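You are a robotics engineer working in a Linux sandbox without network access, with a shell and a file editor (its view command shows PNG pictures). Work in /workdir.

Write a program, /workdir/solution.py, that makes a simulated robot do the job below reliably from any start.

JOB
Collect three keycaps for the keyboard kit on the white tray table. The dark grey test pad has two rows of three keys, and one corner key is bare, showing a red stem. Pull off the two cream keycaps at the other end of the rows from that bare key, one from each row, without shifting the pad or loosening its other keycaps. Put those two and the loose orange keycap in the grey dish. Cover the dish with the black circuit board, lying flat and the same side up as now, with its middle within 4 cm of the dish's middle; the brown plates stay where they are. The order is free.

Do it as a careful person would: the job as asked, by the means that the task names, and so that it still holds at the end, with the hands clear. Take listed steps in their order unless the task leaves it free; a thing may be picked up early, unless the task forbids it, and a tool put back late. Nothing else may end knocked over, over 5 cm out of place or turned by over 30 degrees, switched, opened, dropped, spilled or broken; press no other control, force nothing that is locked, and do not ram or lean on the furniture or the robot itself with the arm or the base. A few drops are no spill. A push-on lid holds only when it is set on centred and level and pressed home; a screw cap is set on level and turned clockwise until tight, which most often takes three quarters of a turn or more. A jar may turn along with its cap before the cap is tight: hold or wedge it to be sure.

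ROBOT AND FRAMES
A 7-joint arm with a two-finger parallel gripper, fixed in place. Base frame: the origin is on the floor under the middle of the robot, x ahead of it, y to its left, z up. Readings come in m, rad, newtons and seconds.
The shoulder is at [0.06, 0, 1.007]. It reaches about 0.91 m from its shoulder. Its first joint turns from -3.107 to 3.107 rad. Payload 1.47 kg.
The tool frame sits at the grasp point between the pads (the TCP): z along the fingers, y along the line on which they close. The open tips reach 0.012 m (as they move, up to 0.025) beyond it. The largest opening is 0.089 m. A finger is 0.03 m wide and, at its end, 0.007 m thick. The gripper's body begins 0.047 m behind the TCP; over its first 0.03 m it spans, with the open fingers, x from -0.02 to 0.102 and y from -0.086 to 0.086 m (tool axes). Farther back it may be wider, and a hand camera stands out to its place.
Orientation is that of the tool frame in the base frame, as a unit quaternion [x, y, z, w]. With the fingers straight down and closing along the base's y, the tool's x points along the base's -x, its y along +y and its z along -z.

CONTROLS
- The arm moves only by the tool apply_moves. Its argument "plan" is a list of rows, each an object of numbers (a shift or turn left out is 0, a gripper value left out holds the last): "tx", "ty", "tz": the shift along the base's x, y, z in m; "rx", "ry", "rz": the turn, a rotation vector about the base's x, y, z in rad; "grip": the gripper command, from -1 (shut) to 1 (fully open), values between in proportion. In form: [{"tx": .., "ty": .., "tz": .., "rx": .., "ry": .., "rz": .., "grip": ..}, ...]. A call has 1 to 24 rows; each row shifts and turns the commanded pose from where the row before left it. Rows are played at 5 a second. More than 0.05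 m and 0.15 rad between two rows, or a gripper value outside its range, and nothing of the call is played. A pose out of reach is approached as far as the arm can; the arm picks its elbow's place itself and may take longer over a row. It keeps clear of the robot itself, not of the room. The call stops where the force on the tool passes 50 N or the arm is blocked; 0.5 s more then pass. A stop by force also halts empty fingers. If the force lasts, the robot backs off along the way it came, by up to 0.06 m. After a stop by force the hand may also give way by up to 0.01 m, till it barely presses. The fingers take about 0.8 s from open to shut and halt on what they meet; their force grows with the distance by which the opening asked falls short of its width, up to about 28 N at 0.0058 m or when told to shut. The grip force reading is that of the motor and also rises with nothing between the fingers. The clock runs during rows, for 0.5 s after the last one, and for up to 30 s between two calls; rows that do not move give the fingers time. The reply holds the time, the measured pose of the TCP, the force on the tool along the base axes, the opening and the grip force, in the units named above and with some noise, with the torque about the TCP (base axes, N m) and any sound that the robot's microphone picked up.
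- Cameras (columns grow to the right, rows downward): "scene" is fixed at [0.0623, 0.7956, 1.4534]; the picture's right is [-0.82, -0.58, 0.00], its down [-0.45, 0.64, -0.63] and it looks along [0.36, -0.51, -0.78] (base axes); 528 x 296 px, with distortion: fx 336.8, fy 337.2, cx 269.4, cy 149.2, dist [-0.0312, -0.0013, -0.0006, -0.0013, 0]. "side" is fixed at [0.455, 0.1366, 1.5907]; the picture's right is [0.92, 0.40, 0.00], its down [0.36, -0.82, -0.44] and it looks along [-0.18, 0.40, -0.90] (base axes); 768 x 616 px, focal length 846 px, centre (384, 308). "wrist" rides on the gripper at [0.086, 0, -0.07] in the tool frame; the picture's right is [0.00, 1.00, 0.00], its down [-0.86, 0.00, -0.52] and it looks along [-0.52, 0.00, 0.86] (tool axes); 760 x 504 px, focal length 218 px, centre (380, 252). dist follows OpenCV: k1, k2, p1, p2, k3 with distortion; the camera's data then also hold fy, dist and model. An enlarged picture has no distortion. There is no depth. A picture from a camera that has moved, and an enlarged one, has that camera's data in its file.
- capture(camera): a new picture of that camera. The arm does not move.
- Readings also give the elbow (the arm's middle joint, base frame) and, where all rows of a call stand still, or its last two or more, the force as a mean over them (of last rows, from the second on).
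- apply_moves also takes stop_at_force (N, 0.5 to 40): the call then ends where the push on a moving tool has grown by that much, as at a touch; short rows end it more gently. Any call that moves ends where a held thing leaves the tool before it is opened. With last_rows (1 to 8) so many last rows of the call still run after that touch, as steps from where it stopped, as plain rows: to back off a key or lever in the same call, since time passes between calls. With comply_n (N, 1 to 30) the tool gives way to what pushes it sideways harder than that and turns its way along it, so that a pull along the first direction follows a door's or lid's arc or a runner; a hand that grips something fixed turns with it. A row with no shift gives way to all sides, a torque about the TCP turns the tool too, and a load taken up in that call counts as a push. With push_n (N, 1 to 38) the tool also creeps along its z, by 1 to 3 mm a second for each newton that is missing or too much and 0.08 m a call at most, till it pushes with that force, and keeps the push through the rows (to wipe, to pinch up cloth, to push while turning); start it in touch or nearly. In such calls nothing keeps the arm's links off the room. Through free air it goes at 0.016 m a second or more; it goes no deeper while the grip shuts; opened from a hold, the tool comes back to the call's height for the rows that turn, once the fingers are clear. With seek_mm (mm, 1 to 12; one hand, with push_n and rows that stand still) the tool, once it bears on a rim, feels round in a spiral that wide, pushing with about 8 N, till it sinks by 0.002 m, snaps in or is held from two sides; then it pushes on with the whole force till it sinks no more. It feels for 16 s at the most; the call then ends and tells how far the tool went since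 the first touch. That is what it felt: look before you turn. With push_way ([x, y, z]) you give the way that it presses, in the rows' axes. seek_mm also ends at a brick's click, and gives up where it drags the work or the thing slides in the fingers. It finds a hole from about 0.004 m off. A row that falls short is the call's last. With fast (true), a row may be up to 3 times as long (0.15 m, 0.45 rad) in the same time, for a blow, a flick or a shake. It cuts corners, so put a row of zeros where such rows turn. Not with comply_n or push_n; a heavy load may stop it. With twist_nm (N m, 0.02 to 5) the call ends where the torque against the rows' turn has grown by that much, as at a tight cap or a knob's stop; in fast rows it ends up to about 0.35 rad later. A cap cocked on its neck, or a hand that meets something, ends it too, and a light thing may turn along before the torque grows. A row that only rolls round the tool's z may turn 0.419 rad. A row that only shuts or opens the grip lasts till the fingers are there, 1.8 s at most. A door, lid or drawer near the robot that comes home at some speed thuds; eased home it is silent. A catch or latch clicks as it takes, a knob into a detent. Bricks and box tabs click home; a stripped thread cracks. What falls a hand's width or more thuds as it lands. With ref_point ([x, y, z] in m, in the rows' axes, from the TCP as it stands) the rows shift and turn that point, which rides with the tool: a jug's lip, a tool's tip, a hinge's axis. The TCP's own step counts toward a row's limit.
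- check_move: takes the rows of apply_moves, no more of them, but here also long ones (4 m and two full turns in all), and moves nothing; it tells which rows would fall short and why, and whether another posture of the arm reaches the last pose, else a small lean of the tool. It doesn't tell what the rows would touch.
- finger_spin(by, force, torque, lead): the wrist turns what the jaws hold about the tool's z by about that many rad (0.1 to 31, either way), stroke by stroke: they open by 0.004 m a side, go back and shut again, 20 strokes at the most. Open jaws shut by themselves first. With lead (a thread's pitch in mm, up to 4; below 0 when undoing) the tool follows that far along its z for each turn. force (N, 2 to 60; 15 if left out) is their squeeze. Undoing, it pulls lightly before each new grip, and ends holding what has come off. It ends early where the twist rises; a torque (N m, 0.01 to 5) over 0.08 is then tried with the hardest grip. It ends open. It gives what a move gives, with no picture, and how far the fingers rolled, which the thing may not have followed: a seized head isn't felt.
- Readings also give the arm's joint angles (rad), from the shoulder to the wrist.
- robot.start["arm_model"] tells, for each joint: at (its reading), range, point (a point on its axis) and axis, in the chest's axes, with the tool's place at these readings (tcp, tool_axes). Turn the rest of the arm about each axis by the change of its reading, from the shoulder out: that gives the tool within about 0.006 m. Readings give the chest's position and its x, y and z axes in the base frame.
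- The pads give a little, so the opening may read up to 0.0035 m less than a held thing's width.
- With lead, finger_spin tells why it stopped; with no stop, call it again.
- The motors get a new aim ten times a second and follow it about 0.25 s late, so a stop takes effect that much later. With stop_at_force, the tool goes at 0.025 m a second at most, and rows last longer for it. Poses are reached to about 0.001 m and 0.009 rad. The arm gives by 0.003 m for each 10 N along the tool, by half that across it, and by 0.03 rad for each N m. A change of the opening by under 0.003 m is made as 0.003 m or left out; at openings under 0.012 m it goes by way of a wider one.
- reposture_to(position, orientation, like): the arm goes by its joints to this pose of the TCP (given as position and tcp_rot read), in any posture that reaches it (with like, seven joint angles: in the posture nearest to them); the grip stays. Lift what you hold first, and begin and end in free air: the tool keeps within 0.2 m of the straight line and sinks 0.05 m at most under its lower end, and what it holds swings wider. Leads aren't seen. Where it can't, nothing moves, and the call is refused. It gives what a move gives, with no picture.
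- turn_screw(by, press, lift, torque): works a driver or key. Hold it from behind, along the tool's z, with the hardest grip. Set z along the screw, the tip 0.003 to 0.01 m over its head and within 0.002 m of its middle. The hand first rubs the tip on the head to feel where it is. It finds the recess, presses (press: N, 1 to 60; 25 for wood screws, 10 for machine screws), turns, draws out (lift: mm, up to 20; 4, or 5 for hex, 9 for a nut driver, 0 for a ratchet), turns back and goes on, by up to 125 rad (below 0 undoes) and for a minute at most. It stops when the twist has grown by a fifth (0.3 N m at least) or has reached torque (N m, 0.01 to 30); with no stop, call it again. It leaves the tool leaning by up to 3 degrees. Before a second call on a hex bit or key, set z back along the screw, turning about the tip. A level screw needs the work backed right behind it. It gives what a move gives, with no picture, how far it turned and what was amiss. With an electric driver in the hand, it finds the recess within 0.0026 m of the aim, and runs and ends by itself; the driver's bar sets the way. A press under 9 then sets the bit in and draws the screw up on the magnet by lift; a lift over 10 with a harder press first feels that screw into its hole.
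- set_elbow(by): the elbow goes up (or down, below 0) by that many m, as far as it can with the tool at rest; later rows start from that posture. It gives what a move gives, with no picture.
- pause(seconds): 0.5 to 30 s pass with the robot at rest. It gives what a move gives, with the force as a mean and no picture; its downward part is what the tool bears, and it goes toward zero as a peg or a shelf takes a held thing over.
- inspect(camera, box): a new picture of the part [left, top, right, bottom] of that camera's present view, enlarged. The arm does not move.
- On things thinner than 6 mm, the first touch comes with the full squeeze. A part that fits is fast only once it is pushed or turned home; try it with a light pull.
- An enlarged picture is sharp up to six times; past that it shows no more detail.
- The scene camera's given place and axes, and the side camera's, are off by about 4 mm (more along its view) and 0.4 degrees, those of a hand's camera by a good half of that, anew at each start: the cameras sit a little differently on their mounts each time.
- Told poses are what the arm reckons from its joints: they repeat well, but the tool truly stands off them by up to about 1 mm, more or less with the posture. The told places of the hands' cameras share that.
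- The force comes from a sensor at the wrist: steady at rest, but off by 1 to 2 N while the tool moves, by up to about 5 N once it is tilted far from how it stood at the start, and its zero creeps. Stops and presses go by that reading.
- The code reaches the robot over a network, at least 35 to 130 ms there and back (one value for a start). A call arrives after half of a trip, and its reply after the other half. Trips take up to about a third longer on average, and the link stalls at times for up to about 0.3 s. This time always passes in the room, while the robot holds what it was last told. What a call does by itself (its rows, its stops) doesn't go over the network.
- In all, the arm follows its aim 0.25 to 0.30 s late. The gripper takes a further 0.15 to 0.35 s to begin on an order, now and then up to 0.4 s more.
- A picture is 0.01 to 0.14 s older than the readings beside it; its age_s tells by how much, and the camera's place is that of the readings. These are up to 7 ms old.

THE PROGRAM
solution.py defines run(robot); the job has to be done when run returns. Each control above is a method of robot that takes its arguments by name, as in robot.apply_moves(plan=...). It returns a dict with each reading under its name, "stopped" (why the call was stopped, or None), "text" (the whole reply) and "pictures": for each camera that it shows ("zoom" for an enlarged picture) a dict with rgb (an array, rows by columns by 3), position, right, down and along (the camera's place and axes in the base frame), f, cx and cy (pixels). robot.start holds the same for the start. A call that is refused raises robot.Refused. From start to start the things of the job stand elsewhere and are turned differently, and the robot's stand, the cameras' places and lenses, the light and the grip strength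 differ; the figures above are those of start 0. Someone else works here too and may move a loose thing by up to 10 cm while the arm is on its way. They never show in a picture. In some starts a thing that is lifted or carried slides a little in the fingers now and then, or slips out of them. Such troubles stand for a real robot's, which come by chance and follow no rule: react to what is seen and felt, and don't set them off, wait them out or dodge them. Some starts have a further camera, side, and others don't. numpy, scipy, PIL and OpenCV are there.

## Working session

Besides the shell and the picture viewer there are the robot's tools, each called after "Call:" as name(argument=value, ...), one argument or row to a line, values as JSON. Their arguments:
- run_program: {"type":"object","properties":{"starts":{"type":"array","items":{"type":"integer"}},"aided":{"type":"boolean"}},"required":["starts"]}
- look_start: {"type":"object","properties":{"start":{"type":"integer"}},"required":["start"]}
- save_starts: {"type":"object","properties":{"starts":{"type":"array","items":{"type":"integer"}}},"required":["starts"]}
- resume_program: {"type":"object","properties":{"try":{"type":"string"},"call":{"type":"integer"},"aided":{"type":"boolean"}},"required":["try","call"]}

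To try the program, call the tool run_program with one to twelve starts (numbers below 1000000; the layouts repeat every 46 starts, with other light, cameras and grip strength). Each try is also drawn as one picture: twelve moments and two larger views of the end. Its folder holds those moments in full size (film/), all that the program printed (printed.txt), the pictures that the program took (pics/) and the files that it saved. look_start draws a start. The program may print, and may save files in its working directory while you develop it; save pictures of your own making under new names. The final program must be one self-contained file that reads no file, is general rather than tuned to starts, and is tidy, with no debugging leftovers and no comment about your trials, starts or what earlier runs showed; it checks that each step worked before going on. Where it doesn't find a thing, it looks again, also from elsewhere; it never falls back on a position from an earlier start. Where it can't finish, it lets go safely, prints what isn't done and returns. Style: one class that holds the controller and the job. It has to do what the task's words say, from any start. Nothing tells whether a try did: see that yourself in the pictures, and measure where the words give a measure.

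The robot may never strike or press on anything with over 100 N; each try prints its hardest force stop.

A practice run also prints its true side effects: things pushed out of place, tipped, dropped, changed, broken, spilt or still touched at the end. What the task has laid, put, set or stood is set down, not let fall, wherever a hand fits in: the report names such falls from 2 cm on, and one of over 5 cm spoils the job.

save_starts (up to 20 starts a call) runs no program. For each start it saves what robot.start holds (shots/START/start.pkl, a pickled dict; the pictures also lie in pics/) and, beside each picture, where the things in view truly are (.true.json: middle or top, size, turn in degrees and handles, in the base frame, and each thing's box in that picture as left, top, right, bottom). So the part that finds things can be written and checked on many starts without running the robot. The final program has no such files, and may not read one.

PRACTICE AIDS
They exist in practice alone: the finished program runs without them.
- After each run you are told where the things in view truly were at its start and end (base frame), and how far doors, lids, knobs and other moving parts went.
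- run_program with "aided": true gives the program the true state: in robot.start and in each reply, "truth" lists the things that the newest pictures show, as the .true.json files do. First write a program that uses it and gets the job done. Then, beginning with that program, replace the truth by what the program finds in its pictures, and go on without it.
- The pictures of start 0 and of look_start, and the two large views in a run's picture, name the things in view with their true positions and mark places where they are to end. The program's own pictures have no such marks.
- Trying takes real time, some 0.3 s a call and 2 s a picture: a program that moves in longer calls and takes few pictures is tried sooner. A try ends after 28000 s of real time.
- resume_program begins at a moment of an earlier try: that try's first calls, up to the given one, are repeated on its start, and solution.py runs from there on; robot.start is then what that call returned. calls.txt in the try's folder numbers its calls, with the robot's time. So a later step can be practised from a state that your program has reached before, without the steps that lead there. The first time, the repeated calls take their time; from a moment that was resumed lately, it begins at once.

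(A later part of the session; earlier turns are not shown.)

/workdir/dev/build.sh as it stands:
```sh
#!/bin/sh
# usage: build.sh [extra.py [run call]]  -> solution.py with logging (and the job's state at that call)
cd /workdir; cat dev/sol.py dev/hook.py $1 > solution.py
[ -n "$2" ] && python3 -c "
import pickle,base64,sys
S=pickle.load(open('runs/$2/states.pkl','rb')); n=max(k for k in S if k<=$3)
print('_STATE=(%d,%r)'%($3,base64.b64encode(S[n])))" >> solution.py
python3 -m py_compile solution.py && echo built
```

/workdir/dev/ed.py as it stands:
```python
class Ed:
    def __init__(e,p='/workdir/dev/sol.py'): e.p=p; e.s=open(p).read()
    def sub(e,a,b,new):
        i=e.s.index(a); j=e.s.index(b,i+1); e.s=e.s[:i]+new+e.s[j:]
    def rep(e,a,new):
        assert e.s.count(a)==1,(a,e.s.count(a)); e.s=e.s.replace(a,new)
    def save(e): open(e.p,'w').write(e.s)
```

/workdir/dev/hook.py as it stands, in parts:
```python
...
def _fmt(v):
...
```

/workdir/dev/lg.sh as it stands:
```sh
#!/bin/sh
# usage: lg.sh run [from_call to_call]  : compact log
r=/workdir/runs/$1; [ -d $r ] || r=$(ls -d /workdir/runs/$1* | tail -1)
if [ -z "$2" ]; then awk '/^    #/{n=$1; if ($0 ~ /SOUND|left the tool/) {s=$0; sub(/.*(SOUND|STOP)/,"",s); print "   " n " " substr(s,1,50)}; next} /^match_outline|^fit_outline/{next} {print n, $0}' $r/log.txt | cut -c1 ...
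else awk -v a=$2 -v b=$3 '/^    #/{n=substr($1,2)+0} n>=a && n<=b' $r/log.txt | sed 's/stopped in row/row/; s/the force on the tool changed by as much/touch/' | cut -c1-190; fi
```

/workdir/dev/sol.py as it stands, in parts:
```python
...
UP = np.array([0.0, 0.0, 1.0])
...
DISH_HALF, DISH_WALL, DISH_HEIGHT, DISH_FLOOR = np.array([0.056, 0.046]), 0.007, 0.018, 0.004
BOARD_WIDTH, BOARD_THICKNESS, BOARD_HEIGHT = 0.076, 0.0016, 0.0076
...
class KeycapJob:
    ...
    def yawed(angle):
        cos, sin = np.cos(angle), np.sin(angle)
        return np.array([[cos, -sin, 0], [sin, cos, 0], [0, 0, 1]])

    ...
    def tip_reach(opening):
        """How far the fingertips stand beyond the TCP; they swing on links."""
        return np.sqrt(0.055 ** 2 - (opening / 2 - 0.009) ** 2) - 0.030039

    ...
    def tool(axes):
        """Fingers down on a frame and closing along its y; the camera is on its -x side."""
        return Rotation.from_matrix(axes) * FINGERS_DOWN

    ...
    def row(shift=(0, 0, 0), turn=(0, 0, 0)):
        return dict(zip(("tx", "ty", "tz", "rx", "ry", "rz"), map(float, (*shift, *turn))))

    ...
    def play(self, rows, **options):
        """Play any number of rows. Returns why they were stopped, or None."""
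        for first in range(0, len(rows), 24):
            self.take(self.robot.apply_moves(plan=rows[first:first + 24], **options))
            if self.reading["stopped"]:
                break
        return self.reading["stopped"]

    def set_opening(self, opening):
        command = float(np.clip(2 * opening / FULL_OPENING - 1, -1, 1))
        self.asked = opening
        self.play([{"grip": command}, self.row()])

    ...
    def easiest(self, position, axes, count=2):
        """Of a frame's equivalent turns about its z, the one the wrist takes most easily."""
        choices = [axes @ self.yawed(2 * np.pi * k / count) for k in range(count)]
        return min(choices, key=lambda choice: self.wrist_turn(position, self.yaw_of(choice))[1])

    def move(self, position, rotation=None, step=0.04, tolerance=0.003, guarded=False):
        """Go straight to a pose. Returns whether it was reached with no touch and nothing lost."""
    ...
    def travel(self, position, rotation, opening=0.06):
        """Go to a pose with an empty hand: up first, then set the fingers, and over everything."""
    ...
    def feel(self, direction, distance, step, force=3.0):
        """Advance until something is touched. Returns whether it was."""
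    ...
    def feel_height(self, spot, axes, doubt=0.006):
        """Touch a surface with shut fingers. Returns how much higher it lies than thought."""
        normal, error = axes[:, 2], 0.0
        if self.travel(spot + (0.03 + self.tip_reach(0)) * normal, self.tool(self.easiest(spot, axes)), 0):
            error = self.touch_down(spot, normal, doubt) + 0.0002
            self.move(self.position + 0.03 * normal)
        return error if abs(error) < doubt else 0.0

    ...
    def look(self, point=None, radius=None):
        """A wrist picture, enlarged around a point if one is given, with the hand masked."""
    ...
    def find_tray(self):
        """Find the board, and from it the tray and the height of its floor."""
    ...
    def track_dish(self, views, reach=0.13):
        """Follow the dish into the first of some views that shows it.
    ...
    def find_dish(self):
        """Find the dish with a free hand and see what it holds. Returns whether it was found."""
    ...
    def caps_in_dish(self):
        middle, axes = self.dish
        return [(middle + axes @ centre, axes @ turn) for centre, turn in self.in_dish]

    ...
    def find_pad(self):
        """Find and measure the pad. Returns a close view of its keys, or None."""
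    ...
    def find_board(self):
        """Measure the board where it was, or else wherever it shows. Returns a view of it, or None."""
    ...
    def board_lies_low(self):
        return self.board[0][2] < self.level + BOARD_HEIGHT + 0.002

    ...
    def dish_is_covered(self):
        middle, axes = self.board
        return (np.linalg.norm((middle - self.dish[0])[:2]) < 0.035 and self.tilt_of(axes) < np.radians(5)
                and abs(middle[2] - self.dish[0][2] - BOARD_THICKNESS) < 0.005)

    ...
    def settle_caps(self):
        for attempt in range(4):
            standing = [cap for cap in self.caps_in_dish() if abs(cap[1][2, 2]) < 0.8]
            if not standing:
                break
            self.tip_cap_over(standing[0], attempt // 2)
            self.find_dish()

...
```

Call:
run_program(
  starts=[1,2,3,5,6,9,16,31],
  aided=true,
)

```text
start 1: the program ran to its end; ended at 352 s after 235 calls; force stops 1, the hardest at 50 N; side effects: none; picture: runs/060_start1/film.png
truly, at the start (base frame, m): keycap four middle [0.451, 0.465, 0.765], turned 0.0 degrees; test dish top [0.361, 0.627, 0.744], turned -91.0 degrees; keycap one middle [0.451, 0.484, 0.765], turned 0.0 degrees; orange keycap middle [0.338, 0.468, 0.744], turned 92.0 degrees; black circuit board middle [0.237, 0.568, 0.747], turned -90.0 degrees; grey test dish middle [0.361, 0.627, 0.749], turned -91.0 degrees; six-key test pad middle [0.47, 0.5, 0.751], turned 0.0 degrees; brown stepped plate middle [0.236, 0.566, 0.744], turned -90.0 degrees; brown stepped plate middle [0.236, 0.566, 0.741], turned -90.0 degrees; keycap five middle [0.47, 0.465, 0.765], turned 0.0 degrees; keycap two middle [0.47, 0.484, 0.765], turned 0.0 degrees; keycap three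 middle [0.489, 0.484, 0.765], turned 0.0 degrees; test key six middle [0.489, 0.465, 0.762], slid to -0.0 (shut 0.0, open 0.004); six-key test pad cord middle [0.48, 0.585, 0.766]; narrow red and cream diode strip middle [0.234, 0.705, 0.742], turned -177.0 degrees; six-key test pad plug middle [0.47, 0.65, 0.761], turned 0.0 degrees
truly, at the end (base frame, m): keycap four middle [0.354, 0.609, 0.748], turned 1.0 degrees; test dish top [0.361, 0.628, 0.744], turned -91.0 degrees; keycap one middle [0.366, 0.649, 0.748], turned -2.0 degrees; orange keycap middle [0.34, 0.652, 0.748], turned 178.0 degrees; black circuit board middle [0.377, 0.636, 0.759], turned -92.0 degrees; grey test dish middle [0.361, 0.628, 0.749], turned -91.0 degrees; six-key test pad middle [0.469, 0.5, 0.751], turned -1.0 degrees; brown stepped plate middle [0.239, 0.567, 0.744], turned -91.0 degrees; brown stepped plate middle [0.239, 0.567, 0.741], turned -91.0 degrees; six-key test pad plug middle [0.47, 0.649, 0.761], turned 0.0 degrees; narrow red and cream diode strip middle [0.234, 0.705, 0.742], turned -177.0 degrees; marked grey pouch middle [0.345, 0.756, 0.745], turned -103.0 degrees; six-key test pad cord middle [0.48, 0.585, 0.766]; curved light strip middle [0.281, 0.75, 0.741], turned -99.0 degrees; wide pink and cream diode strip middle [0.369, 0.749, 0.742], turned -124.0 degrees; labelled clear parts bag middle [0.362, 0.755, 0.743]
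truly, parts that move: test key six slides from 0 (shut) to 4 (open) mm: -0 at the start, -0 to -0 on the way, -0 at the end; test key four slides from 0 (shut) to 4 (open) mm: -0 at the start, -0 to 1.2 on the way, -0 at the end; test key one slides from 0 (shut) to 4 (open) mm: -0 at the start, -0 to -0 on the way, -0 at the end
Done.
pad+ loosen pull+ put+ pull+ put+ pick+ put- pick- pick+ put+ lift+ lay lift+ lay
t=352 calls=235 level=0.7401

start 2: the program ran to its end; ended at 289 s after 189 calls; force stops 0; side effects: none; picture: runs/060_start2/film.png
truly, at the start (base frame, m): keycap four middle [0.501, 0.415, 0.765], turned 0.0 degrees; test dish top [0.405, 0.5, 0.744], turned -90.0 degrees; keycap one middle [0.501, 0.434, 0.765], turned 0.0 degrees; orange keycap middle [0.409, 0.385, 0.744], turned -156.0 degrees; black circuit board middle [0.287, 0.518, 0.747], turned -90.0 degrees; grey test dish middle [0.405, 0.5, 0.749], turned -90.0 degrees; six-key test pad middle [0.52, 0.45, 0.751], turned 0.0 degrees; keycap five middle [0.52, 0.415, 0.765], turned 0.0 degrees; keycap two middle [0.52, 0.434, 0.765], turned 0.0 degrees; test key six middle [0.539, 0.415, 0.762], slid to -0.0 (shut 0.0, open 0.004); keycap three middle [0.539, 0.434, 0.765], turned 0.0 degrees; brown stepped plate middle [0.286, 0.516, 0.744], turned -90.0 degrees; brown stepped plate middle [0.286, 0.516, 0.741], turned -90.0 degrees; six-key test pad cord middle [0.53, 0.535, 0.766]; six-key test pad plug middle [0.52, 0.6, 0.761], turned 0.0 degrees; flat pin box middle [0.656, 0.418, 0.703], turned -110.0 degrees
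truly, at the end (base frame, m): keycap four middle [0.429, 0.517, 0.748], turned 0.0 degrees; test dish top [0.406, 0.501, 0.744], turned -90.0 degrees; keycap one middle [0.406, 0.481, 0.748], turned 0.0 degrees; orange keycap middle [0.396, 0.524, 0.748], turned -90.0 degrees; black circuit board middle [0.413, 0.504, 0.759], turned -92.0 degrees; grey test dish middle [0.406, 0.501, 0.749], turned -90.0 degrees; six-key test pad middle [0.52, 0.452, 0.751], turned -1.0 degrees; six-key test pad cord middle [0.531, 0.536, 0.767]; six-key test pad plug middle [0.52, 0.6, 0.761], turned 0.0 degrees; test key one middle [0.501, 0.436, 0.762], slid to -0.0 (shut 0.0, open 0.004); keycap two middle [0.52, 0.436, 0.765], turned -1.0 degrees; keycap three middle [0.539, 0.435, 0.765], turned -1.0 degrees; test key four middle [0.501, 0.417, 0.762], slid to -0.0 (shut 0.0, open 0.004); keycap five middle [0.52, 0.417, 0.765], turned -1.0 degrees; test key six middle [0.539, 0.416, 0.762], slid to -0.0 (shut 0.0, open 0.004); brown stepped plate middle [0.29, 0.519, 0.744], turned -91.0 degrees
truly, parts that move: test key six slides from 0 (shut) to 4 (open) mm: -0 at the start, -0 to -0 on the way, -0 at the end; test key four slides from 0 (shut) to 4 (open) mm: -0 at the start, -0 to 0.6 on the way, -0 at the end; test key one slides from 0 (shut) to 4 (open) mm: -0 at the start, -0 to -0 on the way, -0 at the end
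Done.
pad+ loosen pull+ put+ pull+ put+ pick+ put+ lift- lift+ lay
t=289 calls=189 level=0.7404

start 3: the program ran to its end; ended at 305 s after 207 calls; force stops 0; side effects: none; picture: runs/060_start3/film.png
truly, at the start (base frame, m): keycap four middle [0.551, 0.465, 0.765], turned 0.0 degrees; test dish top [0.455, 0.55, 0.744], turned -90.0 degrees; keycap one middle [0.551, 0.484, 0.765], turned 0.0 degrees; orange keycap middle [0.493, 0.442, 0.744], turned 58.0 degrees; black circuit board middle [0.337, 0.568, 0.747], turned -90.0 degrees; grey test dish middle [0.455, 0.55, 0.749], turned -90.0 degrees; six-key test pad middle [0.57, 0.5, 0.751], turned 0.0 degrees; kitchen scale middle [0.07, 0.43, 0.749], turned -90.0 degrees; kitchen scale tare button middle [-0.016, 0.375, 0.759], slid to -0.0 (shut 0.0, open 0.002); brown stepped plate middle [0.336, 0.566, 0.744], turned -90.0 degrees; brown stepped plate middle [0.336, 0.566, 0.741], turned -90.0 degrees; black probe middle [0.057, 0.626, 0.745], turned 0.0 degrees; sponge middle [-0.15, 0.375, 0.756]; red probe middle [0.057, 0.671, 0.745], turned -1.0 degrees; audio jack middle [0.293, 0.707, 0.743], turned -97.0 degrees; reset switch middle [0.285, 0.715, 0.743], turned -114.0 degrees
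truly, at the end (base frame, m): keycap four middle [0.478, 0.569, 0.748], turned -1.0 degrees; test dish top [0.455, 0.55, 0.744], turned -90.0 degrees; keycap one middle [0.481, 0.52, 0.748], turned 0.0 degrees; orange keycap middle [0.442, 0.53, 0.748], turned 1.0 degrees; black circuit board middle [0.466, 0.547, 0.759], turned -92.0 degrees; grey test dish middle [0.455, 0.55, 0.749], turned -90.0 degrees; six-key test pad middle [0.569, 0.502, 0.751], turned -1.0 degrees; brown stepped plate middle [0.338, 0.568, 0.744], turned -92.0 degrees; brown stepped plate middle [0.338, 0.568, 0.741], turned -92.0 degrees; test key one middle [0.55, 0.486, 0.762], slid to -0.0 (shut 0.0, open 0.004); six-key test pad cord middle [0.58, 0.586, 0.767]; six-key test pad plug middle [0.57, 0.65, 0.761], turned 0.0 degrees; test key four middle [0.55, 0.467, 0.762], slid to -0.0 (shut 0.0, open 0.004); keycap two middle [0.569, 0.486, 0.765], turned -1.0 degrees; keycap five middle [0.569, 0.466, 0.765], turned -1.0 degrees; keycap three middle [0.588, 0.485, 0.765], turned -1.0 degrees
truly, parts that move: kitchen scale tare button slides from 0 (shut) to 2 (open) mm: -0 at the start, -0 to -0 on the way, -0 at the end; test key six slides from 0 (shut) to 4 (open) mm: -0 at the start, -0 to -0 on the way, -0 at the end; test key four slides from 0 (shut) to 4 (open) mm: -0 at the start, -0 to -0 on the way, -0 at the end; test key one slides from 0 (shut) to 4 (open) mm: -0 at the start, -0 to -0 on the way, -0 at the end
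Done.
pad+ loosen pull+ put+ pull+ put- pick+ put+ lift+ lay lift+ lay lift+ lay
t=305 calls=207 level=0.7397

start 5: the program ran to its end; ended at 278 s after 171 calls; force stops 0; side effects: none; picture: runs/060_start5/film.png
truly, at the start (base frame, m): keycap four middle [0.451, 0.415, 0.765], turned 0.0 degrees; test dish top [0.355, 0.5, 0.744], turned -90.0 degrees; keycap one middle [0.451, 0.434, 0.765], turned 0.0 degrees; orange keycap middle [0.372, 0.37, 0.744], turned 70.0 degrees; black circuit board middle [0.237, 0.518, 0.747], turned -90.0 degrees; grey test dish middle [0.355, 0.5, 0.749], turned -90.0 degrees; six-key test pad middle [0.47, 0.45, 0.751], turned 0.0 degrees; kitchen scale middle [-0.03, 0.38, 0.749], turned -90.0 degrees; kitchen scale tare button middle [-0.116, 0.325, 0.759], slid to -0.0 (shut 0.0, open 0.002); brown stepped plate middle [0.236, 0.516, 0.744], turned -90.0 degrees; brown stepped plate middle [0.236, 0.516, 0.741], turned -90.0 degrees; black probe middle [-0.043, 0.576, 0.745], turned 0.0 degrees; red probe middle [-0.043, 0.621, 0.745], turned -1.0 degrees; audio jack middle [0.193, 0.657, 0.743], turned -97.0 degrees; reset switch middle [0.185, 0.665, 0.743], turned -114.0 degrees; narrow red and cream diode strip middle [0.234, 0.655, 0.742], turned -177.0 degrees
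truly, at the end (base frame, m): keycap four middle [0.364, 0.48, 0.748], turned 0.0 degrees; test dish top [0.355, 0.5, 0.744], turned -90.0 degrees; keycap one middle [0.379, 0.519, 0.748], turned 0.0 degrees; orange keycap middle [0.333, 0.518, 0.748], turned 0.0 degrees; black circuit board middle [0.36, 0.502, 0.759], turned -92.0 degrees; grey test dish middle [0.355, 0.5, 0.749], turned -90.0 degrees; six-key test pad middle [0.469, 0.449, 0.751], turned 0.0 degrees; six-key test pad cord middle [0.479, 0.535, 0.766]; six-key test pad plug middle [0.47, 0.599, 0.761], turned -1.0 degrees; test key one middle [0.45, 0.433, 0.762], slid to -0.0 (shut 0.0, open 0.004); keycap two middle [0.469, 0.433, 0.765], turned 0.0 degrees; keycap three middle [0.488, 0.433, 0.765], turned 0.0 degrees; test key four middle [0.45, 0.414, 0.762], slid to -0.0 (shut 0.0, open 0.004); keycap five middle [0.469, 0.414, 0.765], turned 0.0 degrees; test key six middle [0.488, 0.414, 0.762], slid to -0.0 (shut 0.0, open 0.004); brown stepped plate middle [0.239, 0.517, 0.744], turned -90.0 degrees
truly, parts that move: kitchen scale tare button slides from 0 (shut) to 2 (open) mm: -0 at the start, -0 to -0 on the way, -0 at the end; test key six slides from 0 (shut) to 4 (open) mm: -0 at the start, -0 to -0 on the way, -0 at the end; test key one slides from 0 (shut) to 4 (open) mm: -0 at the start, -0 to 1.1 on the way, -0 at the end; test key four slides from 0 (shut) to 4 (open) mm: -0 at the start, -0 to -0 on the way, -0 at the end
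Done.
pad+ loosen pull+ put+ pull+ put+ pick+ put+ lift+ lay
t=278 calls=171 level=0.7407

start 6: the program ran to its end; ended at 260 s after 170 calls; force stops 0; side effects: none; picture: runs/060_start6/film.png
truly, at the start (base frame, m): keycap four middle [0.451, 0.415, 0.765], turned 0.0 degrees; test dish top [0.355, 0.5, 0.744], turned -90.0 degrees; keycap one middle [0.451, 0.434, 0.765], turned 0.0 degrees; orange keycap middle [0.414, 0.368, 0.744], turned -180.0 degrees; black circuit board middle [0.237, 0.518, 0.747], turned -90.0 degrees; grey test dish middle [0.355, 0.5, 0.749], turned -90.0 degrees; six-key test pad middle [0.47, 0.45, 0.751], turned 0.0 degrees; keycap five middle [0.47, 0.415, 0.765], turned 0.0 degrees; test key six middle [0.489, 0.415, 0.762], slid to -0.0 (shut 0.0, open 0.004); keycap two middle [0.47, 0.434, 0.765], turned 0.0 degrees; keycap three middle [0.489, 0.434, 0.765], turned 0.0 degrees; six-key test pad cord middle [0.48, 0.535, 0.766]; striped scarf middle [0.656, 0.171, 0.776]; flat pin box middle [0.606, 0.418, 0.703], turned -110.0 degrees; six-key test pad plug middle [0.47, 0.6, 0.761], turned 0.0 degrees; white eraser middle [0.6, 0.481, 0.706], turned -90.0 degrees
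truly, at the end (base frame, m): keycap four middle [0.367, 0.479, 0.748], turned 0.0 degrees; test dish top [0.355, 0.501, 0.744], turned -90.0 degrees; keycap one middle [0.38, 0.52, 0.748], turned 0.0 degrees; orange keycap middle [0.354, 0.519, 0.748], turned -90.0 degrees; black circuit board middle [0.361, 0.504, 0.759], turned -92.0 degrees; grey test dish middle [0.355, 0.501, 0.749], turned -90.0 degrees; six-key test pad middle [0.468, 0.451, 0.751], turned 0.0 degrees; six-key test pad cord middle [0.479, 0.536, 0.767]; six-key test pad plug middle [0.47, 0.6, 0.761], turned -1.0 degrees; test key one middle [0.449, 0.435, 0.762], slid to -0.0 (shut 0.0, open 0.004); keycap two middle [0.468, 0.435, 0.765], turned 0.0 degrees; keycap three middle [0.487, 0.435, 0.765], turned 0.0 degrees; test key four middle [0.449, 0.416, 0.762], slid to -0.0 (shut 0.0, open 0.004); keycap five middle [0.468, 0.416, 0.765], turned 0.0 degrees; test key six middle [0.487, 0.416, 0.762], slid to -0.0 (shut 0.0, open 0.004); brown stepped plate middle [0.24, 0.518, 0.744], turned -90.0 degrees
truly, parts that move: test key six slides from 0 (shut) to 4 (open) mm: -0 at the start, -0 to -0 on the way, -0 at the end; test key one slides from 0 (shut) to 4 (open) mm: -0 at the start, -0 to 0.8 on the way, -0 at the end; test key four slides from 0 (shut) to 4 (open) mm: -0 at the start, -0 to -0 on the way, -0 at the end
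Done.
pad+ loosen pull+ put+ pull+ put+ pick+ put+ lift+ lay
t=260 calls=170 level=0.7392

start 9: the program ran to its end; ended at 256 s after 166 calls; force stops 0; side effects: none; picture: runs/060_start9/film.png
truly, at the start (base frame, m): keycap four middle [0.501, 0.415, 0.765], turned 0.0 degrees; test dish top [0.405, 0.5, 0.744], turned -90.0 degrees; keycap one middle [0.501, 0.434, 0.765], turned 0.0 degrees; orange keycap middle [0.405, 0.404, 0.744], turned 18.0 degrees; black circuit board middle [0.287, 0.518, 0.747], turned -90.0 degrees; grey test dish middle [0.405, 0.5, 0.749], turned -90.0 degrees; six-key test pad middle [0.52, 0.45, 0.751], turned 0.0 degrees; keycap five middle [0.52, 0.415, 0.765], turned 0.0 degrees; test key six middle [0.539, 0.415, 0.762], slid to -0.0 (shut 0.0, open 0.004); keycap two middle [0.52, 0.434, 0.765], turned 0.0 degrees; keycap three middle [0.539, 0.434, 0.765], turned 0.0 degrees; striped scarf middle [0.706, 0.171, 0.776]; six-key test pad cord middle [0.53, 0.535, 0.766]; flat pin box middle [0.656, 0.418, 0.703], turned -110.0 degrees; white eraser middle [0.65, 0.481, 0.706], turned -90.0 degrees; brown stepped plate middle [0.286, 0.516, 0.744], turned -90.0 degrees
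truly, at the end (base frame, m): keycap four middle [0.429, 0.516, 0.748], turned 0.0 degrees; test dish top [0.407, 0.5, 0.744], turned -90.0 degrees; keycap one middle [0.411, 0.478, 0.748], turned 0.0 degrees; orange keycap middle [0.393, 0.521, 0.748], turned 0.0 degrees; black circuit board middle [0.374, 0.509, 0.759], turned -91.0 degrees; grey test dish middle [0.407, 0.5, 0.749], turned -90.0 degrees; six-key test pad middle [0.52, 0.451, 0.751], turned -1.0 degrees; six-key test pad cord middle [0.53, 0.536, 0.766]; six-key test pad plug middle [0.52, 0.6, 0.761], turned 0.0 degrees; test key one middle [0.501, 0.435, 0.762], slid to -0.0 (shut 0.0, open 0.004); keycap two middle [0.52, 0.435, 0.765], turned -1.0 degrees; test key four middle [0.5, 0.416, 0.762], slid to -0.0 (shut 0.0, open 0.004); keycap five middle [0.519, 0.416, 0.765], turned -1.0 degrees; keycap three middle [0.539, 0.434, 0.765], turned -1.0 degrees; test key six middle [0.538, 0.415, 0.762], slid to -0.0 (shut 0.0, open 0.004); brown stepped plate middle [0.289, 0.517, 0.744], turned -90.0 degrees
truly, parts that move: test key six slides from 0 (shut) to 4 (open) mm: -0 at the start, -0 to -0 on the way, -0 at the end; test key four slides from 0 (shut) to 4 (open) mm: -0 at the start, -0 to 1.6 on the way, -0 at the end; test key one slides from 0 (shut) to 4 (open) mm: -0 at the start, -0 to -0 on the way, -0 at the end
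Done.
pad+ loosen pull+ put+ pull+ put+ pick+ put+ lift+ lay
t=256 calls=166 level=0.7406

start 16: the program ran to its end; ended at 259 s after 171 calls; force stops 0; side effects: none; picture: runs/060_start16/film.png
truly, at the start (base frame, m): keycap four middle [0.501, 0.415, 0.765], turned 0.0 degrees; test dish top [0.408, 0.577, 0.744], turned -93.0 degrees; keycap one middle [0.501, 0.434, 0.765], turned 0.0 degrees; orange keycap middle [0.412, 0.387, 0.744], turned -21.0 degrees; black circuit board middle [0.287, 0.518, 0.747], turned -90.0 degrees; grey test dish middle [0.408, 0.577, 0.749], turned -93.0 degrees; six-key test pad middle [0.52, 0.45, 0.751], turned 0.0 degrees; kitchen scale middle [0.02, 0.38, 0.749], turned -90.0 degrees; kitchen scale tare button middle [-0.066, 0.325, 0.759], slid to -0.0 (shut 0.0, open 0.002); black probe middle [0.007, 0.576, 0.745], turned 0.0 degrees; red probe middle [0.007, 0.621, 0.745], turned -1.0 degrees; sponge middle [-0.2, 0.325, 0.756]; brown stepped plate middle [0.286, 0.516, 0.744], turned -90.0 degrees; brown stepped plate middle [0.286, 0.516, 0.741], turned -90.0 degrees; meter dial middle [0.018, 0.72, 0.777], turned to 0.0 degrees (shut 0.0, open 100.0); green multimeter middle [0.03, 0.72, 0.755], turned -90.0 degrees
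truly, at the end (base frame, m): keycap four middle [0.429, 0.594, 0.748], turned -3.0 degrees; test dish top [0.408, 0.577, 0.744], turned -93.0 degrees; keycap one middle [0.405, 0.557, 0.748], turned -3.0 degrees; orange keycap middle [0.392, 0.599, 0.748], turned -93.0 degrees; black circuit board middle [0.413, 0.576, 0.759], turned -95.0 degrees; grey test dish middle [0.408, 0.577, 0.749], turned -93.0 degrees; six-key test pad middle [0.52, 0.45, 0.751], turned 0.0 degrees; six-key test pad plug middle [0.52, 0.6, 0.761], turned 0.0 degrees; six-key test pad cord middle [0.53, 0.535, 0.766]; test key one middle [0.501, 0.434, 0.762], slid to -0.0 (shut 0.0, open 0.004); keycap two middle [0.52, 0.434, 0.765], turned 0.0 degrees; wide pink and cream diode strip middle [0.419, 0.699, 0.742], turned -124.0 degrees; labelled clear parts bag middle [0.412, 0.705, 0.743]; keycap three middle [0.539, 0.434, 0.765], turned 0.0 degrees; test key four middle [0.501, 0.415, 0.762], slid to -0.0 (shut 0.0, open 0.004); marked grey pouch middle [0.395, 0.706, 0.745], turned -103.0 degrees
truly, parts that move: kitchen scale tare button slides from 0 (shut) to 2 (open) mm: -0 at the start, -0 to -0 on the way, -0 at the end; meter dial turns from 0 (shut) to 100 (open) degrees: 0 at the start, 0 to 0 on the way, 0 at the end; test key six slides from 0 (shut) to 4 (open) mm: -0 at the start, -0 to -0 on the way, -0 at the end; test key four slides from 0 (shut) to 4 (open) mm: -0 at the start, -0 to 0.9 on the way, -0 at the end; test key one slides from 0 (shut) to 4 (open) mm: -0 at the start, -0 to -0 on the way, -0 at the end
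Done.
pad+ loosen pull+ put+ pull+ put+ pick+ put+ lift+ lay
t=259 calls=171 level=0.7402

start 31: the program ran to its end; ended at 291 s after 192 calls; force stops 0; side effects: none; picture: runs/060_start31/film.png
truly, at the start (base frame, m): keycap four middle [0.551, 0.415, 0.765], turned 0.0 degrees; test dish top [0.454, 0.514, 0.744], turned -86.0 degrees; keycap one middle [0.551, 0.434, 0.765], turned 0.0 degrees; orange keycap middle [0.425, 0.373, 0.744], turned 48.0 degrees; black circuit board middle [0.337, 0.518, 0.747], turned -90.0 degrees; grey test dish middle [0.454, 0.514, 0.749], turned -86.0 degrees; six-key test pad middle [0.57, 0.45, 0.751], turned 0.0 degrees; striped scarf middle [0.756, 0.171, 0.776]; keycap five middle [0.57, 0.415, 0.765], turned 0.0 degrees; test key six middle [0.589, 0.415, 0.762], slid to -0.0 (shut 0.0, open 0.004); keycap two middle [0.57, 0.434, 0.765], turned 0.0 degrees
truly, at the end (base frame, m): keycap four middle [0.479, 0.496, 0.748], turned 4.0 degrees; test dish top [0.454, 0.514, 0.744], turned -86.0 degrees; keycap one middle [0.473, 0.535, 0.748], turned 3.0 degrees; orange keycap middle [0.44, 0.5, 0.748], turned 5.0 degrees; black circuit board middle [0.459, 0.52, 0.759], turned -88.0 degrees; grey test dish middle [0.454, 0.514, 0.749], turned -86.0 degrees; six-key test pad middle [0.569, 0.448, 0.751], turned 0.0 degrees; six-key test pad cord middle [0.579, 0.534, 0.766]; test key one middle [0.55, 0.432, 0.762], slid to -0.0 (shut 0.0, open 0.004); keycap two middle [0.57, 0.432, 0.765], turned 0.0 degrees; test key four middle [0.551, 0.413, 0.762], slid to -0.0 (shut 0.0, open 0.004); keycap five middle [0.57, 0.413, 0.765], turned 0.0 degrees; keycap three middle [0.589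, 0.432, 0.765], turned 0.0 degrees; six-key test pad plug middle [0.57, 0.599, 0.761], turned -1.0 degrees; test key six middle [0.589, 0.413, 0.762], slid to -0.0 (shut 0.0, open 0.004); brown stepped plate middle [0.34, 0.518, 0.744], turned -91.0 degrees
truly, parts that move: test key six slides from 0 (shut) to 4 (open) mm: -0 at the start, -0 to -0 on the way, -0 at the end; test key four slides from 0 (shut) to 4 (open) mm: -0 at the start, -0 to 0.9 on the way, -0 at the end; test key one slides from 0 (shut) to 4 (open) mm: -0 at the start, -0 to -0 on the way, -0 at the end
Done.
pad+ loosen pull+ put+ pull+ put+ pick- pick+ put+ lift+ lay
t=291 calls=192 level=0.7405
```

```bash
cd /workdir; grep -n "STOP" runs/060_start1/log.txt | grep -v "changed by" | cut -c1-220; n=$(grep "STOP" runs/060_start1/log.txt | grep -v "changed by\|left the tool" | head -1 | sed 's/ *#\([0-9]*\).*/\1/'); sh dev/lg.sh 060_start1 $((n-9)) $((n+3)); grep -h "red_area" runs/060_*/log.txt | awk '{print $3}' | sort -n | uniq -c | tr '\n' ' ' | tr -s ' '
```

```text
237:    #133 apply9 t201 p[0.3405, 0.5484, 0.8055] F[0.1, -0.1, 0.1] M[0.01, 0.01, 0.0] w0.0069 g0 j7 0.91 STOP stopped in row 4: the held thing left the tool; the commande SOUND thud
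267:    #152 apply2 t228 p[0.3405, 0.5073, 0.7663] F[0.05, -0.61, 2.18] M[-0.01, 0.11, 0.01] w0.0163 g22 j7 0.86 STOP stopped in row 1: the force on the tool passed its limit at 
353:    #204 apply9 t312 p[0.3466, 0.6216, 0.7832] F[0.4, 0.0, 0.1] M[0.01, 0.06, -0.01] w0.0672 g0 j7 2.54 STOP stopped in row 7: the held thing left the tool; the commande
    #143 apply2 t215 p[0.2789, 0.509, 0.8254] F[0.3, -0.2, -0.1] M[0.03, 0.03, 0.0] w0.0600 g0 j7 0.99
    #144 apply3 t216 p[0.3411, 0.506, 0.8248] F[0.3, -0.2, -0.2] M[0.04, 0.04, -0.01] w0.0600 g0 j7 0.88
    #145 apply2 t218 p[0.3404, 0.5063, 0.8114] F[0.8, -0.2, -0.2] M[0.05, 0.11, -0.01] w0.0600 g0 j7 0.87
    #146 inspect {'camera': 'wrist', 'box': [319, 193, 441, 299]}
measure_cap -> ([0.3394, 0.5068, 0.7446],A(0.0,tilt 0.0))
    #147 apply2 t219 p[0.3406, 0.5063, 0.8114] F[0.56, -0.22, -0.24] M[0.05, 0.08, -0.01] w0.0260 g0 j7 0.87
    #148 apply4 t221 p[0.341, 0.5065, 0.7871] F[0.3, -0.2, 0.0] M[0.04, 0.04, 0.0] w0.0260 g0 j7 0.86
    #149 apply10 t224 p[0.341, 0.5067, 0.7688] F[0.1, -0.2, 0.0] M[0.03, 0.02, 0.0] w0.0260 g0 j7 0.85
    #150 apply16 t226 p[0.341, 0.5069, 0.7653] F[0.2, -0.1, 0.4] M[0.02, 0.03, 0.0] w0.0260 g0 j7 0.85 STOP row 9: touch a
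touch_down -> 0.0004
    #151 apply1 t227 p[0.341, 0.5069, 0.7653] F[0.2, -0.1, 0.1] M[0.01, 0.04, -0.01] w0.0260 g0 j7 0.85
    #152 apply2 t228 p[0.3405, 0.5073, 0.7663] F[0.05, -0.61, 2.18] M[-0.01, 0.11, 0.01] w0.0163 g22 j7 0.86 STOP row 1: the force on the tool passed its limit at 
    #153 apply6 t230 p[0.3411, 0.507, 0.8067] F[0.3, -0.2, -0.4] M[0.04, 0.04, -0.01] w0.0152 g0 j7 0.88
pick_cap -> False
    #154 apply2 t231 p[0.341, 0.5081, 0.8247] F[0.4, -0.2, -0.3] M[0.03, 0.06, -0.01] w0.0152 g0 j7 0.89
    #155 apply2 t232 p[0.3411, 0.5073, 0.8245] F[0.39, -0.07, -0.14] M[0.02, 0.05, -0.01] w0.0605 g0 j7 0.89
 40 0.0000 1 46e-6 4 47e-6 6 48e-6 3 49e-6 7 50e-6 5 51e-6 6 52e-6 
```

```bash
cd /workdir; for s in 3 2 9; do echo "== $s"; sh dev/lg.sh 060_start$s | awk '/plan_pinch/{f=1} f' | grep -v "plate (\|dish_is_cov" | cut -c1-110; done
```

```text
== 3
#139 plan_pinch -> (0.0030,0.0760,-0.0349,0.0029)
#142 track_dish -> 0.0015
#145 touch_down -> 121e-6
#151       TRUTH black circuit board ([0.334, 0.568, 0.747], -91.0, 0)
#152       TRUTH black circuit board ([0.333, 0.567, 0.765], -91.0, 1)
#152 lift_board -> True
#153 track_dish -> 0.0015
   #154  stopped in row 2: the held thing left the tool; t
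#154       TRUTH black circuit board ([0.335, 0.567, 0.747], -90.0, 0)
#154 carry_board -> False
#154 lay_board -> None
#161 measure_board -> (view,([0.3331, 0.5659, 0.748],A(92.6,tilt 0.5)))
#161 track_dish -> 0.0021
#161 track_plates -> ([0.3391, 0.5685, 0.7457],A(92.3,tilt 0.0))
#161 plan_pinch -> (0.0030,0.0760,-0.0349,0.0029)
#164 track_dish -> 0.0015
#167 touch_down -> 38e-6
#173       TRUTH black circuit board ([0.332, 0.568, 0.747], -90.0, 0)
#174       TRUTH black circuit board ([0.331, 0.568, 0.765], -90.0, 1)
#174 lift_board -> True
#175 track_dish -> 0.0015
#176       TRUTH black circuit board ([0.331, 0.567, 0.768], -90.0, 0)
   #177  stopped in row 7: the held thing left the tool; t
#177       TRUTH black circuit board ([0.415, 0.56, 0.759], -92.0, 0)
#177 carry_board -> False
#177 lay_board -> None
#184 measure_board -> (view,([0.4131, 0.5588, 0.7602],A(89.8,tilt 0.4)))
#184 track_dish -> 0.0034
#184 track_plates -> ([0.3361, 0.5695, 0.7457],A(90.3,tilt 0.0))
#184 plan_pinch -> (0.0030,0.0760,0.0000,0.0066)
#187 track_dish -> None
#192       TRUTH black circuit board ([0.412, 0.56, 0.759], -92.0, 0)
#193       TRUTH black circuit board ([0.411, 0.56, 0.769], -92.0, 0)
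#193 lift_board -> True
#195 track_dish -> 0.0096
#196       TRUTH black circuit board ([0.466, 0.547, 0.769], -92.0, 0)
#196 carry_board -> True
#197 track_dish -> None
#198       TRUTH black circuit board ([0.466, 0.547, 0.759], -92.0, 0)
#199 lay_board -> None
#206 measure_board -> (view,([0.4642, 0.5458, 0.7599],A(89.9,tilt 0.8)))
#206 track_dish -> 0.0096
== 2
#144 plan_pinch -> (0.0030,0.0760,-0.0349,0.0029)
#147 track_dish -> 0.0015
#150 touch_down -> 29e-6
   #156  stopped in row 4: the held thing left the tool; t
#156       TRUTH black circuit board ([0.284, 0.518, 0.747], -90.0, 0)
#156 lift_board -> False
#163 measure_board -> (view,([0.2835, 0.5175, 0.7477],A(92.5,tilt 0.3)))
#163 track_dish -> 0.0021
#163 track_plates -> ([0.2921, 0.5192, 0.7464],A(92.3,tilt 0.0))
#163 plan_pinch -> (-0.0170,0.0760,-0.0349,0.0029)
#166 track_dish -> 0.0015
#169 touch_down -> -177e-6
#176       TRUTH black circuit board ([0.282, 0.519, 0.765], -90.0, 1)
#176 lift_board -> True
#177 track_dish -> 0.0000
#178       TRUTH black circuit board ([0.413, 0.504, 0.768], -92.0, 0)
#178 carry_board -> True
#179 track_dish -> None
#180       TRUTH black circuit board ([0.414, 0.504, 0.759], -92.0, 0)
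#181 lay_board -> None
#188 measure_board -> (view,([0.4131, 0.5035, 0.7601],A(90.1,tilt 1.0)))
#188 track_dish -> 0.0054
== 9
#143 plan_pinch -> (0.0030,0.0760,-0.0349,0.0029)
#146 track_dish -> 0.0015
#149 touch_down -> -102e-6
#155       TRUTH black circuit board ([0.283, 0.519, 0.747], -90.0, 0)
#156       TRUTH black circuit board ([0.282, 0.518, 0.766], -90.0, 1)
#156 lift_board -> True
#157 track_dish -> 0.0000
   #158  stopped in row 7: the held thing left the tool; t
#158       TRUTH keycap one ([0.411, 0.478, 0.748], 0.0, 0)
#158       TRUTH orange keycap ([0.393, 0.521, 0.748], 0.0, 0)
#158       TRUTH black circuit board ([0.374, 0.509, 0.759], -91.0, 0)
#158       TRUTH grey test dish ([0.407, 0.5, 0.749], -90.0, 0)
#158 carry_board -> False
#158 lay_board -> None
#165 measure_board -> (view,([0.3728, 0.5067, 0.7598],A(91.5,tilt 0.6)))
#165 track_dish -> 0.0032
```

```bash
cd /workdir; sh dev/lg.sh 060_start31 | awk '/spot_orange/{f=1} /plan_release/&&f{exit} f' | cut -c1-120; n=$(sh dev/lg.sh 060_start31 | grep "pick_cap -> False" | head -1 | sed 's/#\([0-9]*\).*/\1/'); sh dev/lg.sh 060_start31 $((n-4)) $n | grep "#"
```

```text
#117 spot_orange -> [0.4294, 0.3786, 0.7465]
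#120 measure_cap -> ([0.4274, 0.3731, 0.745],A(50.0,tilt 180.0))
#120 plan_grasp -> ([0.43, 0.3828, 0.745],A(-105.0,tilt 0.0),0.0319)
#124 measure_cap -> ([0.4259, 0.3731, 0.745],A(50.0,tilt 0.0))
#126       TRUTH orange keycap ([0.489, 0.395, 0.744], 51.0, 0)
#129 touch_down -> 0.0003
#132 pick_cap -> False
#136 track_dish -> 0.0017
#136 spot_caps -> ((0.8557,[0.4787, 0.4973, 0.7529],A(4.7,tilt 150.0)),(0.8460,[0.4727, 0.5348, 0.749],A(5.0,tilt 180.0)
#136 find_dish -> True
#138 spot_orange -> [0.4917, 0.3997, 0.7465]
#141 measure_cap -> ([0.4922, 0.3937, 0.745],A(50.0,tilt 180.0))
#141 plan_grasp -> ([0.4922, 0.3937, 0.745],A(-130.0,tilt 0.0),0.0260)
#145 measure_cap -> ([0.4897, 0.3947, 0.745],A(50.0,tilt 0.0))
#149 touch_down -> 0.0003
#152       TRUTH orange keycap ([0.489, 0.394, 0.784], 50.0, 1)
#152 pick_cap -> True
    #128 apply10 t194 p[0.4284, 0.3828, 0.7695] F[0.0, -0.1, 0.1] M[0.02, 0.01, 0.0] w0.0316 g0 j7 -0.79
    #129 apply16 t196 p[0.4279, 0.3833, 0.7653] F[-0.2, -0.1, 0.7] M[0.02, 0.04, -0.01] w0.0316 g0 j7 -0.79 STOP row 11: touch 
    #130 apply1 t197 p[0.428, 0.3832, 0.7653] F[0.1, -0.2, 0.1] M[0.04, 0.02, 0.0] w0.0316 g0 j7 -0.79
    #131 apply2 t199 p[0.4281, 0.3831, 0.7657] F[0.21, -0.2, 0.34] M[0.02, 0.02, -0.01] w0.0136 g0 j7 -0.79
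    #132 apply2 t200 p[0.4281, 0.3831, 0.7657] F[-0.01, -0.08, 0.01] M[0.01, 0.0, -0.01] w0.0316 g0 j7 -0.79
```

```bash
cd /workdir/dev; python3 - <<'E'
from ed import Ed
e=Ed()
e.rep("        self.play([self.row(0.0005 * UP)])\n","        self.play([self.row(0.0015 * UP)])\n")
e.rep("rise = max(self.level + DISH_HEIGHT + 0.008 - self.tips[2], 0.006)","rise = max(self.level + DISH_HEIGHT + 0.006 - self.tips[2], 0.006)")
e.rep("height = self.level + DISH_HEIGHT + 0.008 + self.tip_reach(self.opening)","height = self.level + DISH_HEIGHT + 0.006 + 0.03 * abs(self.grasp[2]) + self.tip_reach(self.opening)")
e.rep('''    def dish_is_covered(self):
        middle, axes = self.board
        return (np.linalg.norm((middle - self.dish[0])[:2]) < 0.035 and''','''    def dish_is_covered(self, tolerance):
        middle, axes = self.board
        return (np.linalg.norm((middle - self.dish[0])[:2]) < tolerance and''')
e.rep('''                if self.track_dish([view]) is None and self.board_lies_low():
                    self.find_dish()
                if self.dish_is_covered():''','''                low = self.board_lies_low()
                if self.track_dish([view], 0.13 if low else 0.045) is None and low:
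                    self.find_dish()
                if self.dish_is_covered(0.025 if attempt < 4 else 0.035):''')
e.save()
E
cat > x8.py <<'E'
def stand(job, where, yaw, pitch=62):
    c, cyaw, tilt = job.robot.T["orange keycap"]; c = np.array(c)
    a = job.easiest(c, job.yawed(np.radians(cyaw)), 4)
    rot = job.tool(a) * Rotation.from_rotvec([0, np.radians(-20), 0])
    if rot.apply([1, 0, 0])[2] > 0: rot = job.tool(a) * Rotation.from_rotvec([0, np.radians(20), 0])
    sign = np.sign((job.tool(a).inv() * rot).as_rotvec()[1])
    tips = c + 0.002 * UP
    job.travel(tips + 0.03 * UP - job.tip_reach(0.027) * rot.apply(UP), rot, 0.027)
    job.feel(-UP, 0.03, 0.002); job.play([job.row(0.0015 * UP)]); job.set_opening(0.008)
    job.move(job.position + 0.06 * UP)
    rot = job.tool(job.yawed(np.radians(yaw))) * Rotation.from_rotvec([0, -sign * np.radians(pitch), 0])
    tips = job.dish[0] + job.dish[1] @ where + 0.03 * UP
    job.move(tips - job.tip_reach(0.017) * rot.apply(UP), rot)
    job.feel(-UP, 0.05, 0.002); job.set_opening(0.027); job.move(job.position + 0.05 * UP, step=0.01)
    job.move(job.position + 0.04 * UP, job.tool(job.yawed(job.heading)))
    job.find_dish(); print("stood", job.robot.T["orange keycap"], _fmt(job.caps_in_dish()), "call", job.robot.n)
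def _main(job):
    job.find_tray(); job.find_pad(); job.find_board(); job.plates = job.board
    job.level = job.board[0][2] + job.feel_height(*job.board) - BOARD_HEIGHT
    job.find_dish(); job.look(); print("ready", job.robot.n)
    stand(job, (0.0, 0, 0), -90)
    job.settle_caps(); print("after", job.robot.T["orange keycap"], job.robot.T["grey test dish"], _fmt(job.caps_in_dish()))
E
cd ..; sh dev/build.sh dev/x8.py
```

```text
built
```

Call:
run_program(
  starts=[16],
  aided=true,
)

```text
start 16: the program ran to its end; ended at 101 s after 60 calls; force stops 0; side effects: none; picture: runs/061_start16/film.png
truly, at the start (base frame, m): keycap four middle [0.501, 0.415, 0.765], turned 0.0 degrees; test dish top [0.408, 0.577, 0.744], turned -93.0 degrees; keycap one middle [0.501, 0.434, 0.765], turned 0.0 degrees; orange keycap middle [0.412, 0.387, 0.744], turned -21.0 degrees; black circuit board middle [0.287, 0.518, 0.747], turned -90.0 degrees; grey test dish middle [0.408, 0.577, 0.749], turned -93.0 degrees; six-key test pad middle [0.52, 0.45, 0.751], turned 0.0 degrees; kitchen scale middle [0.02, 0.38, 0.749], turned -90.0 degrees; kitchen scale tare button middle [-0.066, 0.325, 0.759], slid to -0.0 (shut 0.0, open 0.002); black probe middle [0.007, 0.576, 0.745], turned 0.0 degrees; red probe middle [0.007, 0.621, 0.745], turned -1.0 degrees; sponge middle [-0.2, 0.325, 0.756]; brown stepped plate middle [0.286, 0.516, 0.744], turned -90.0 degrees; brown stepped plate middle [0.286, 0.516, 0.741], turned -90.0 degrees; meter dial middle [0.018, 0.72, 0.777], turned to 0.0 degrees (shut 0.0, open 100.0); green multimeter middle [0.03, 0.72, 0.755], turned -90.0 degrees
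truly, at the end (base frame, m): keycap four middle [0.501, 0.415, 0.765], turned 0.0 degrees; test dish top [0.41, 0.577, 0.744], turned -93.0 degrees; keycap one middle [0.501, 0.434, 0.765], turned 0.0 degrees; orange keycap middle [0.409, 0.568, 0.748], turned -90.0 degrees; black circuit board middle [0.287, 0.518, 0.747], turned -90.0 degrees; grey test dish middle [0.41, 0.577, 0.749], turned -93.0 degrees; six-key test pad middle [0.52, 0.45, 0.751], turned 0.0 degrees; six-key test pad cord middle [0.53, 0.535, 0.766]; brown stepped plate middle [0.286, 0.516, 0.744], turned -90.0 degrees; six-key test pad plug middle [0.52, 0.6, 0.761], turned 0.0 degrees; brown stepped plate middle [0.286, 0.516, 0.741], turned -90.0 degrees; keycap two middle [0.52, 0.434, 0.765], turned 0.0 degrees; keycap five middle [0.52, 0.415, 0.765], turned 0.0 degrees; keycap three middle [0.539, 0.434, 0.765], turned 0.0 degrees; test key six middle [0.539, 0.415, 0.762], slid to -0.0 (shut 0.0, open 0.004); wide pink and cream diode strip middle [0.419, 0.699, 0.742], turned -124.0 degrees
truly, parts that move: kitchen scale tare button slides from 0 (shut) to 2 (open) mm: -0 at the start, -0 to -0 on the way, -0 at the end; meter dial turns from 0 (shut) to 100 (open) degrees: 0 at the start, 0 to 0 on the way, 0 at the end; test key six slides from 0 (shut) to 4 (open) mm: -0 at the start, -0 to -0 on the way, -0 at the end
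ready 44
stood ([0.409, 0.568, 0.748], -90.0, 180) (([0.4079, 0.5693, 0.7487],A(0.0,tilt 180.0))) call 60
after ([0.409, 0.568, 0.748], -90.0, 180) ([0.41, 0.577, 0.749], -93.0, 0) (([0.4079, 0.5693, 0.7487],A(0.0,tilt 180.0)))
pad+
t=101 calls=60 level=0.7402
```

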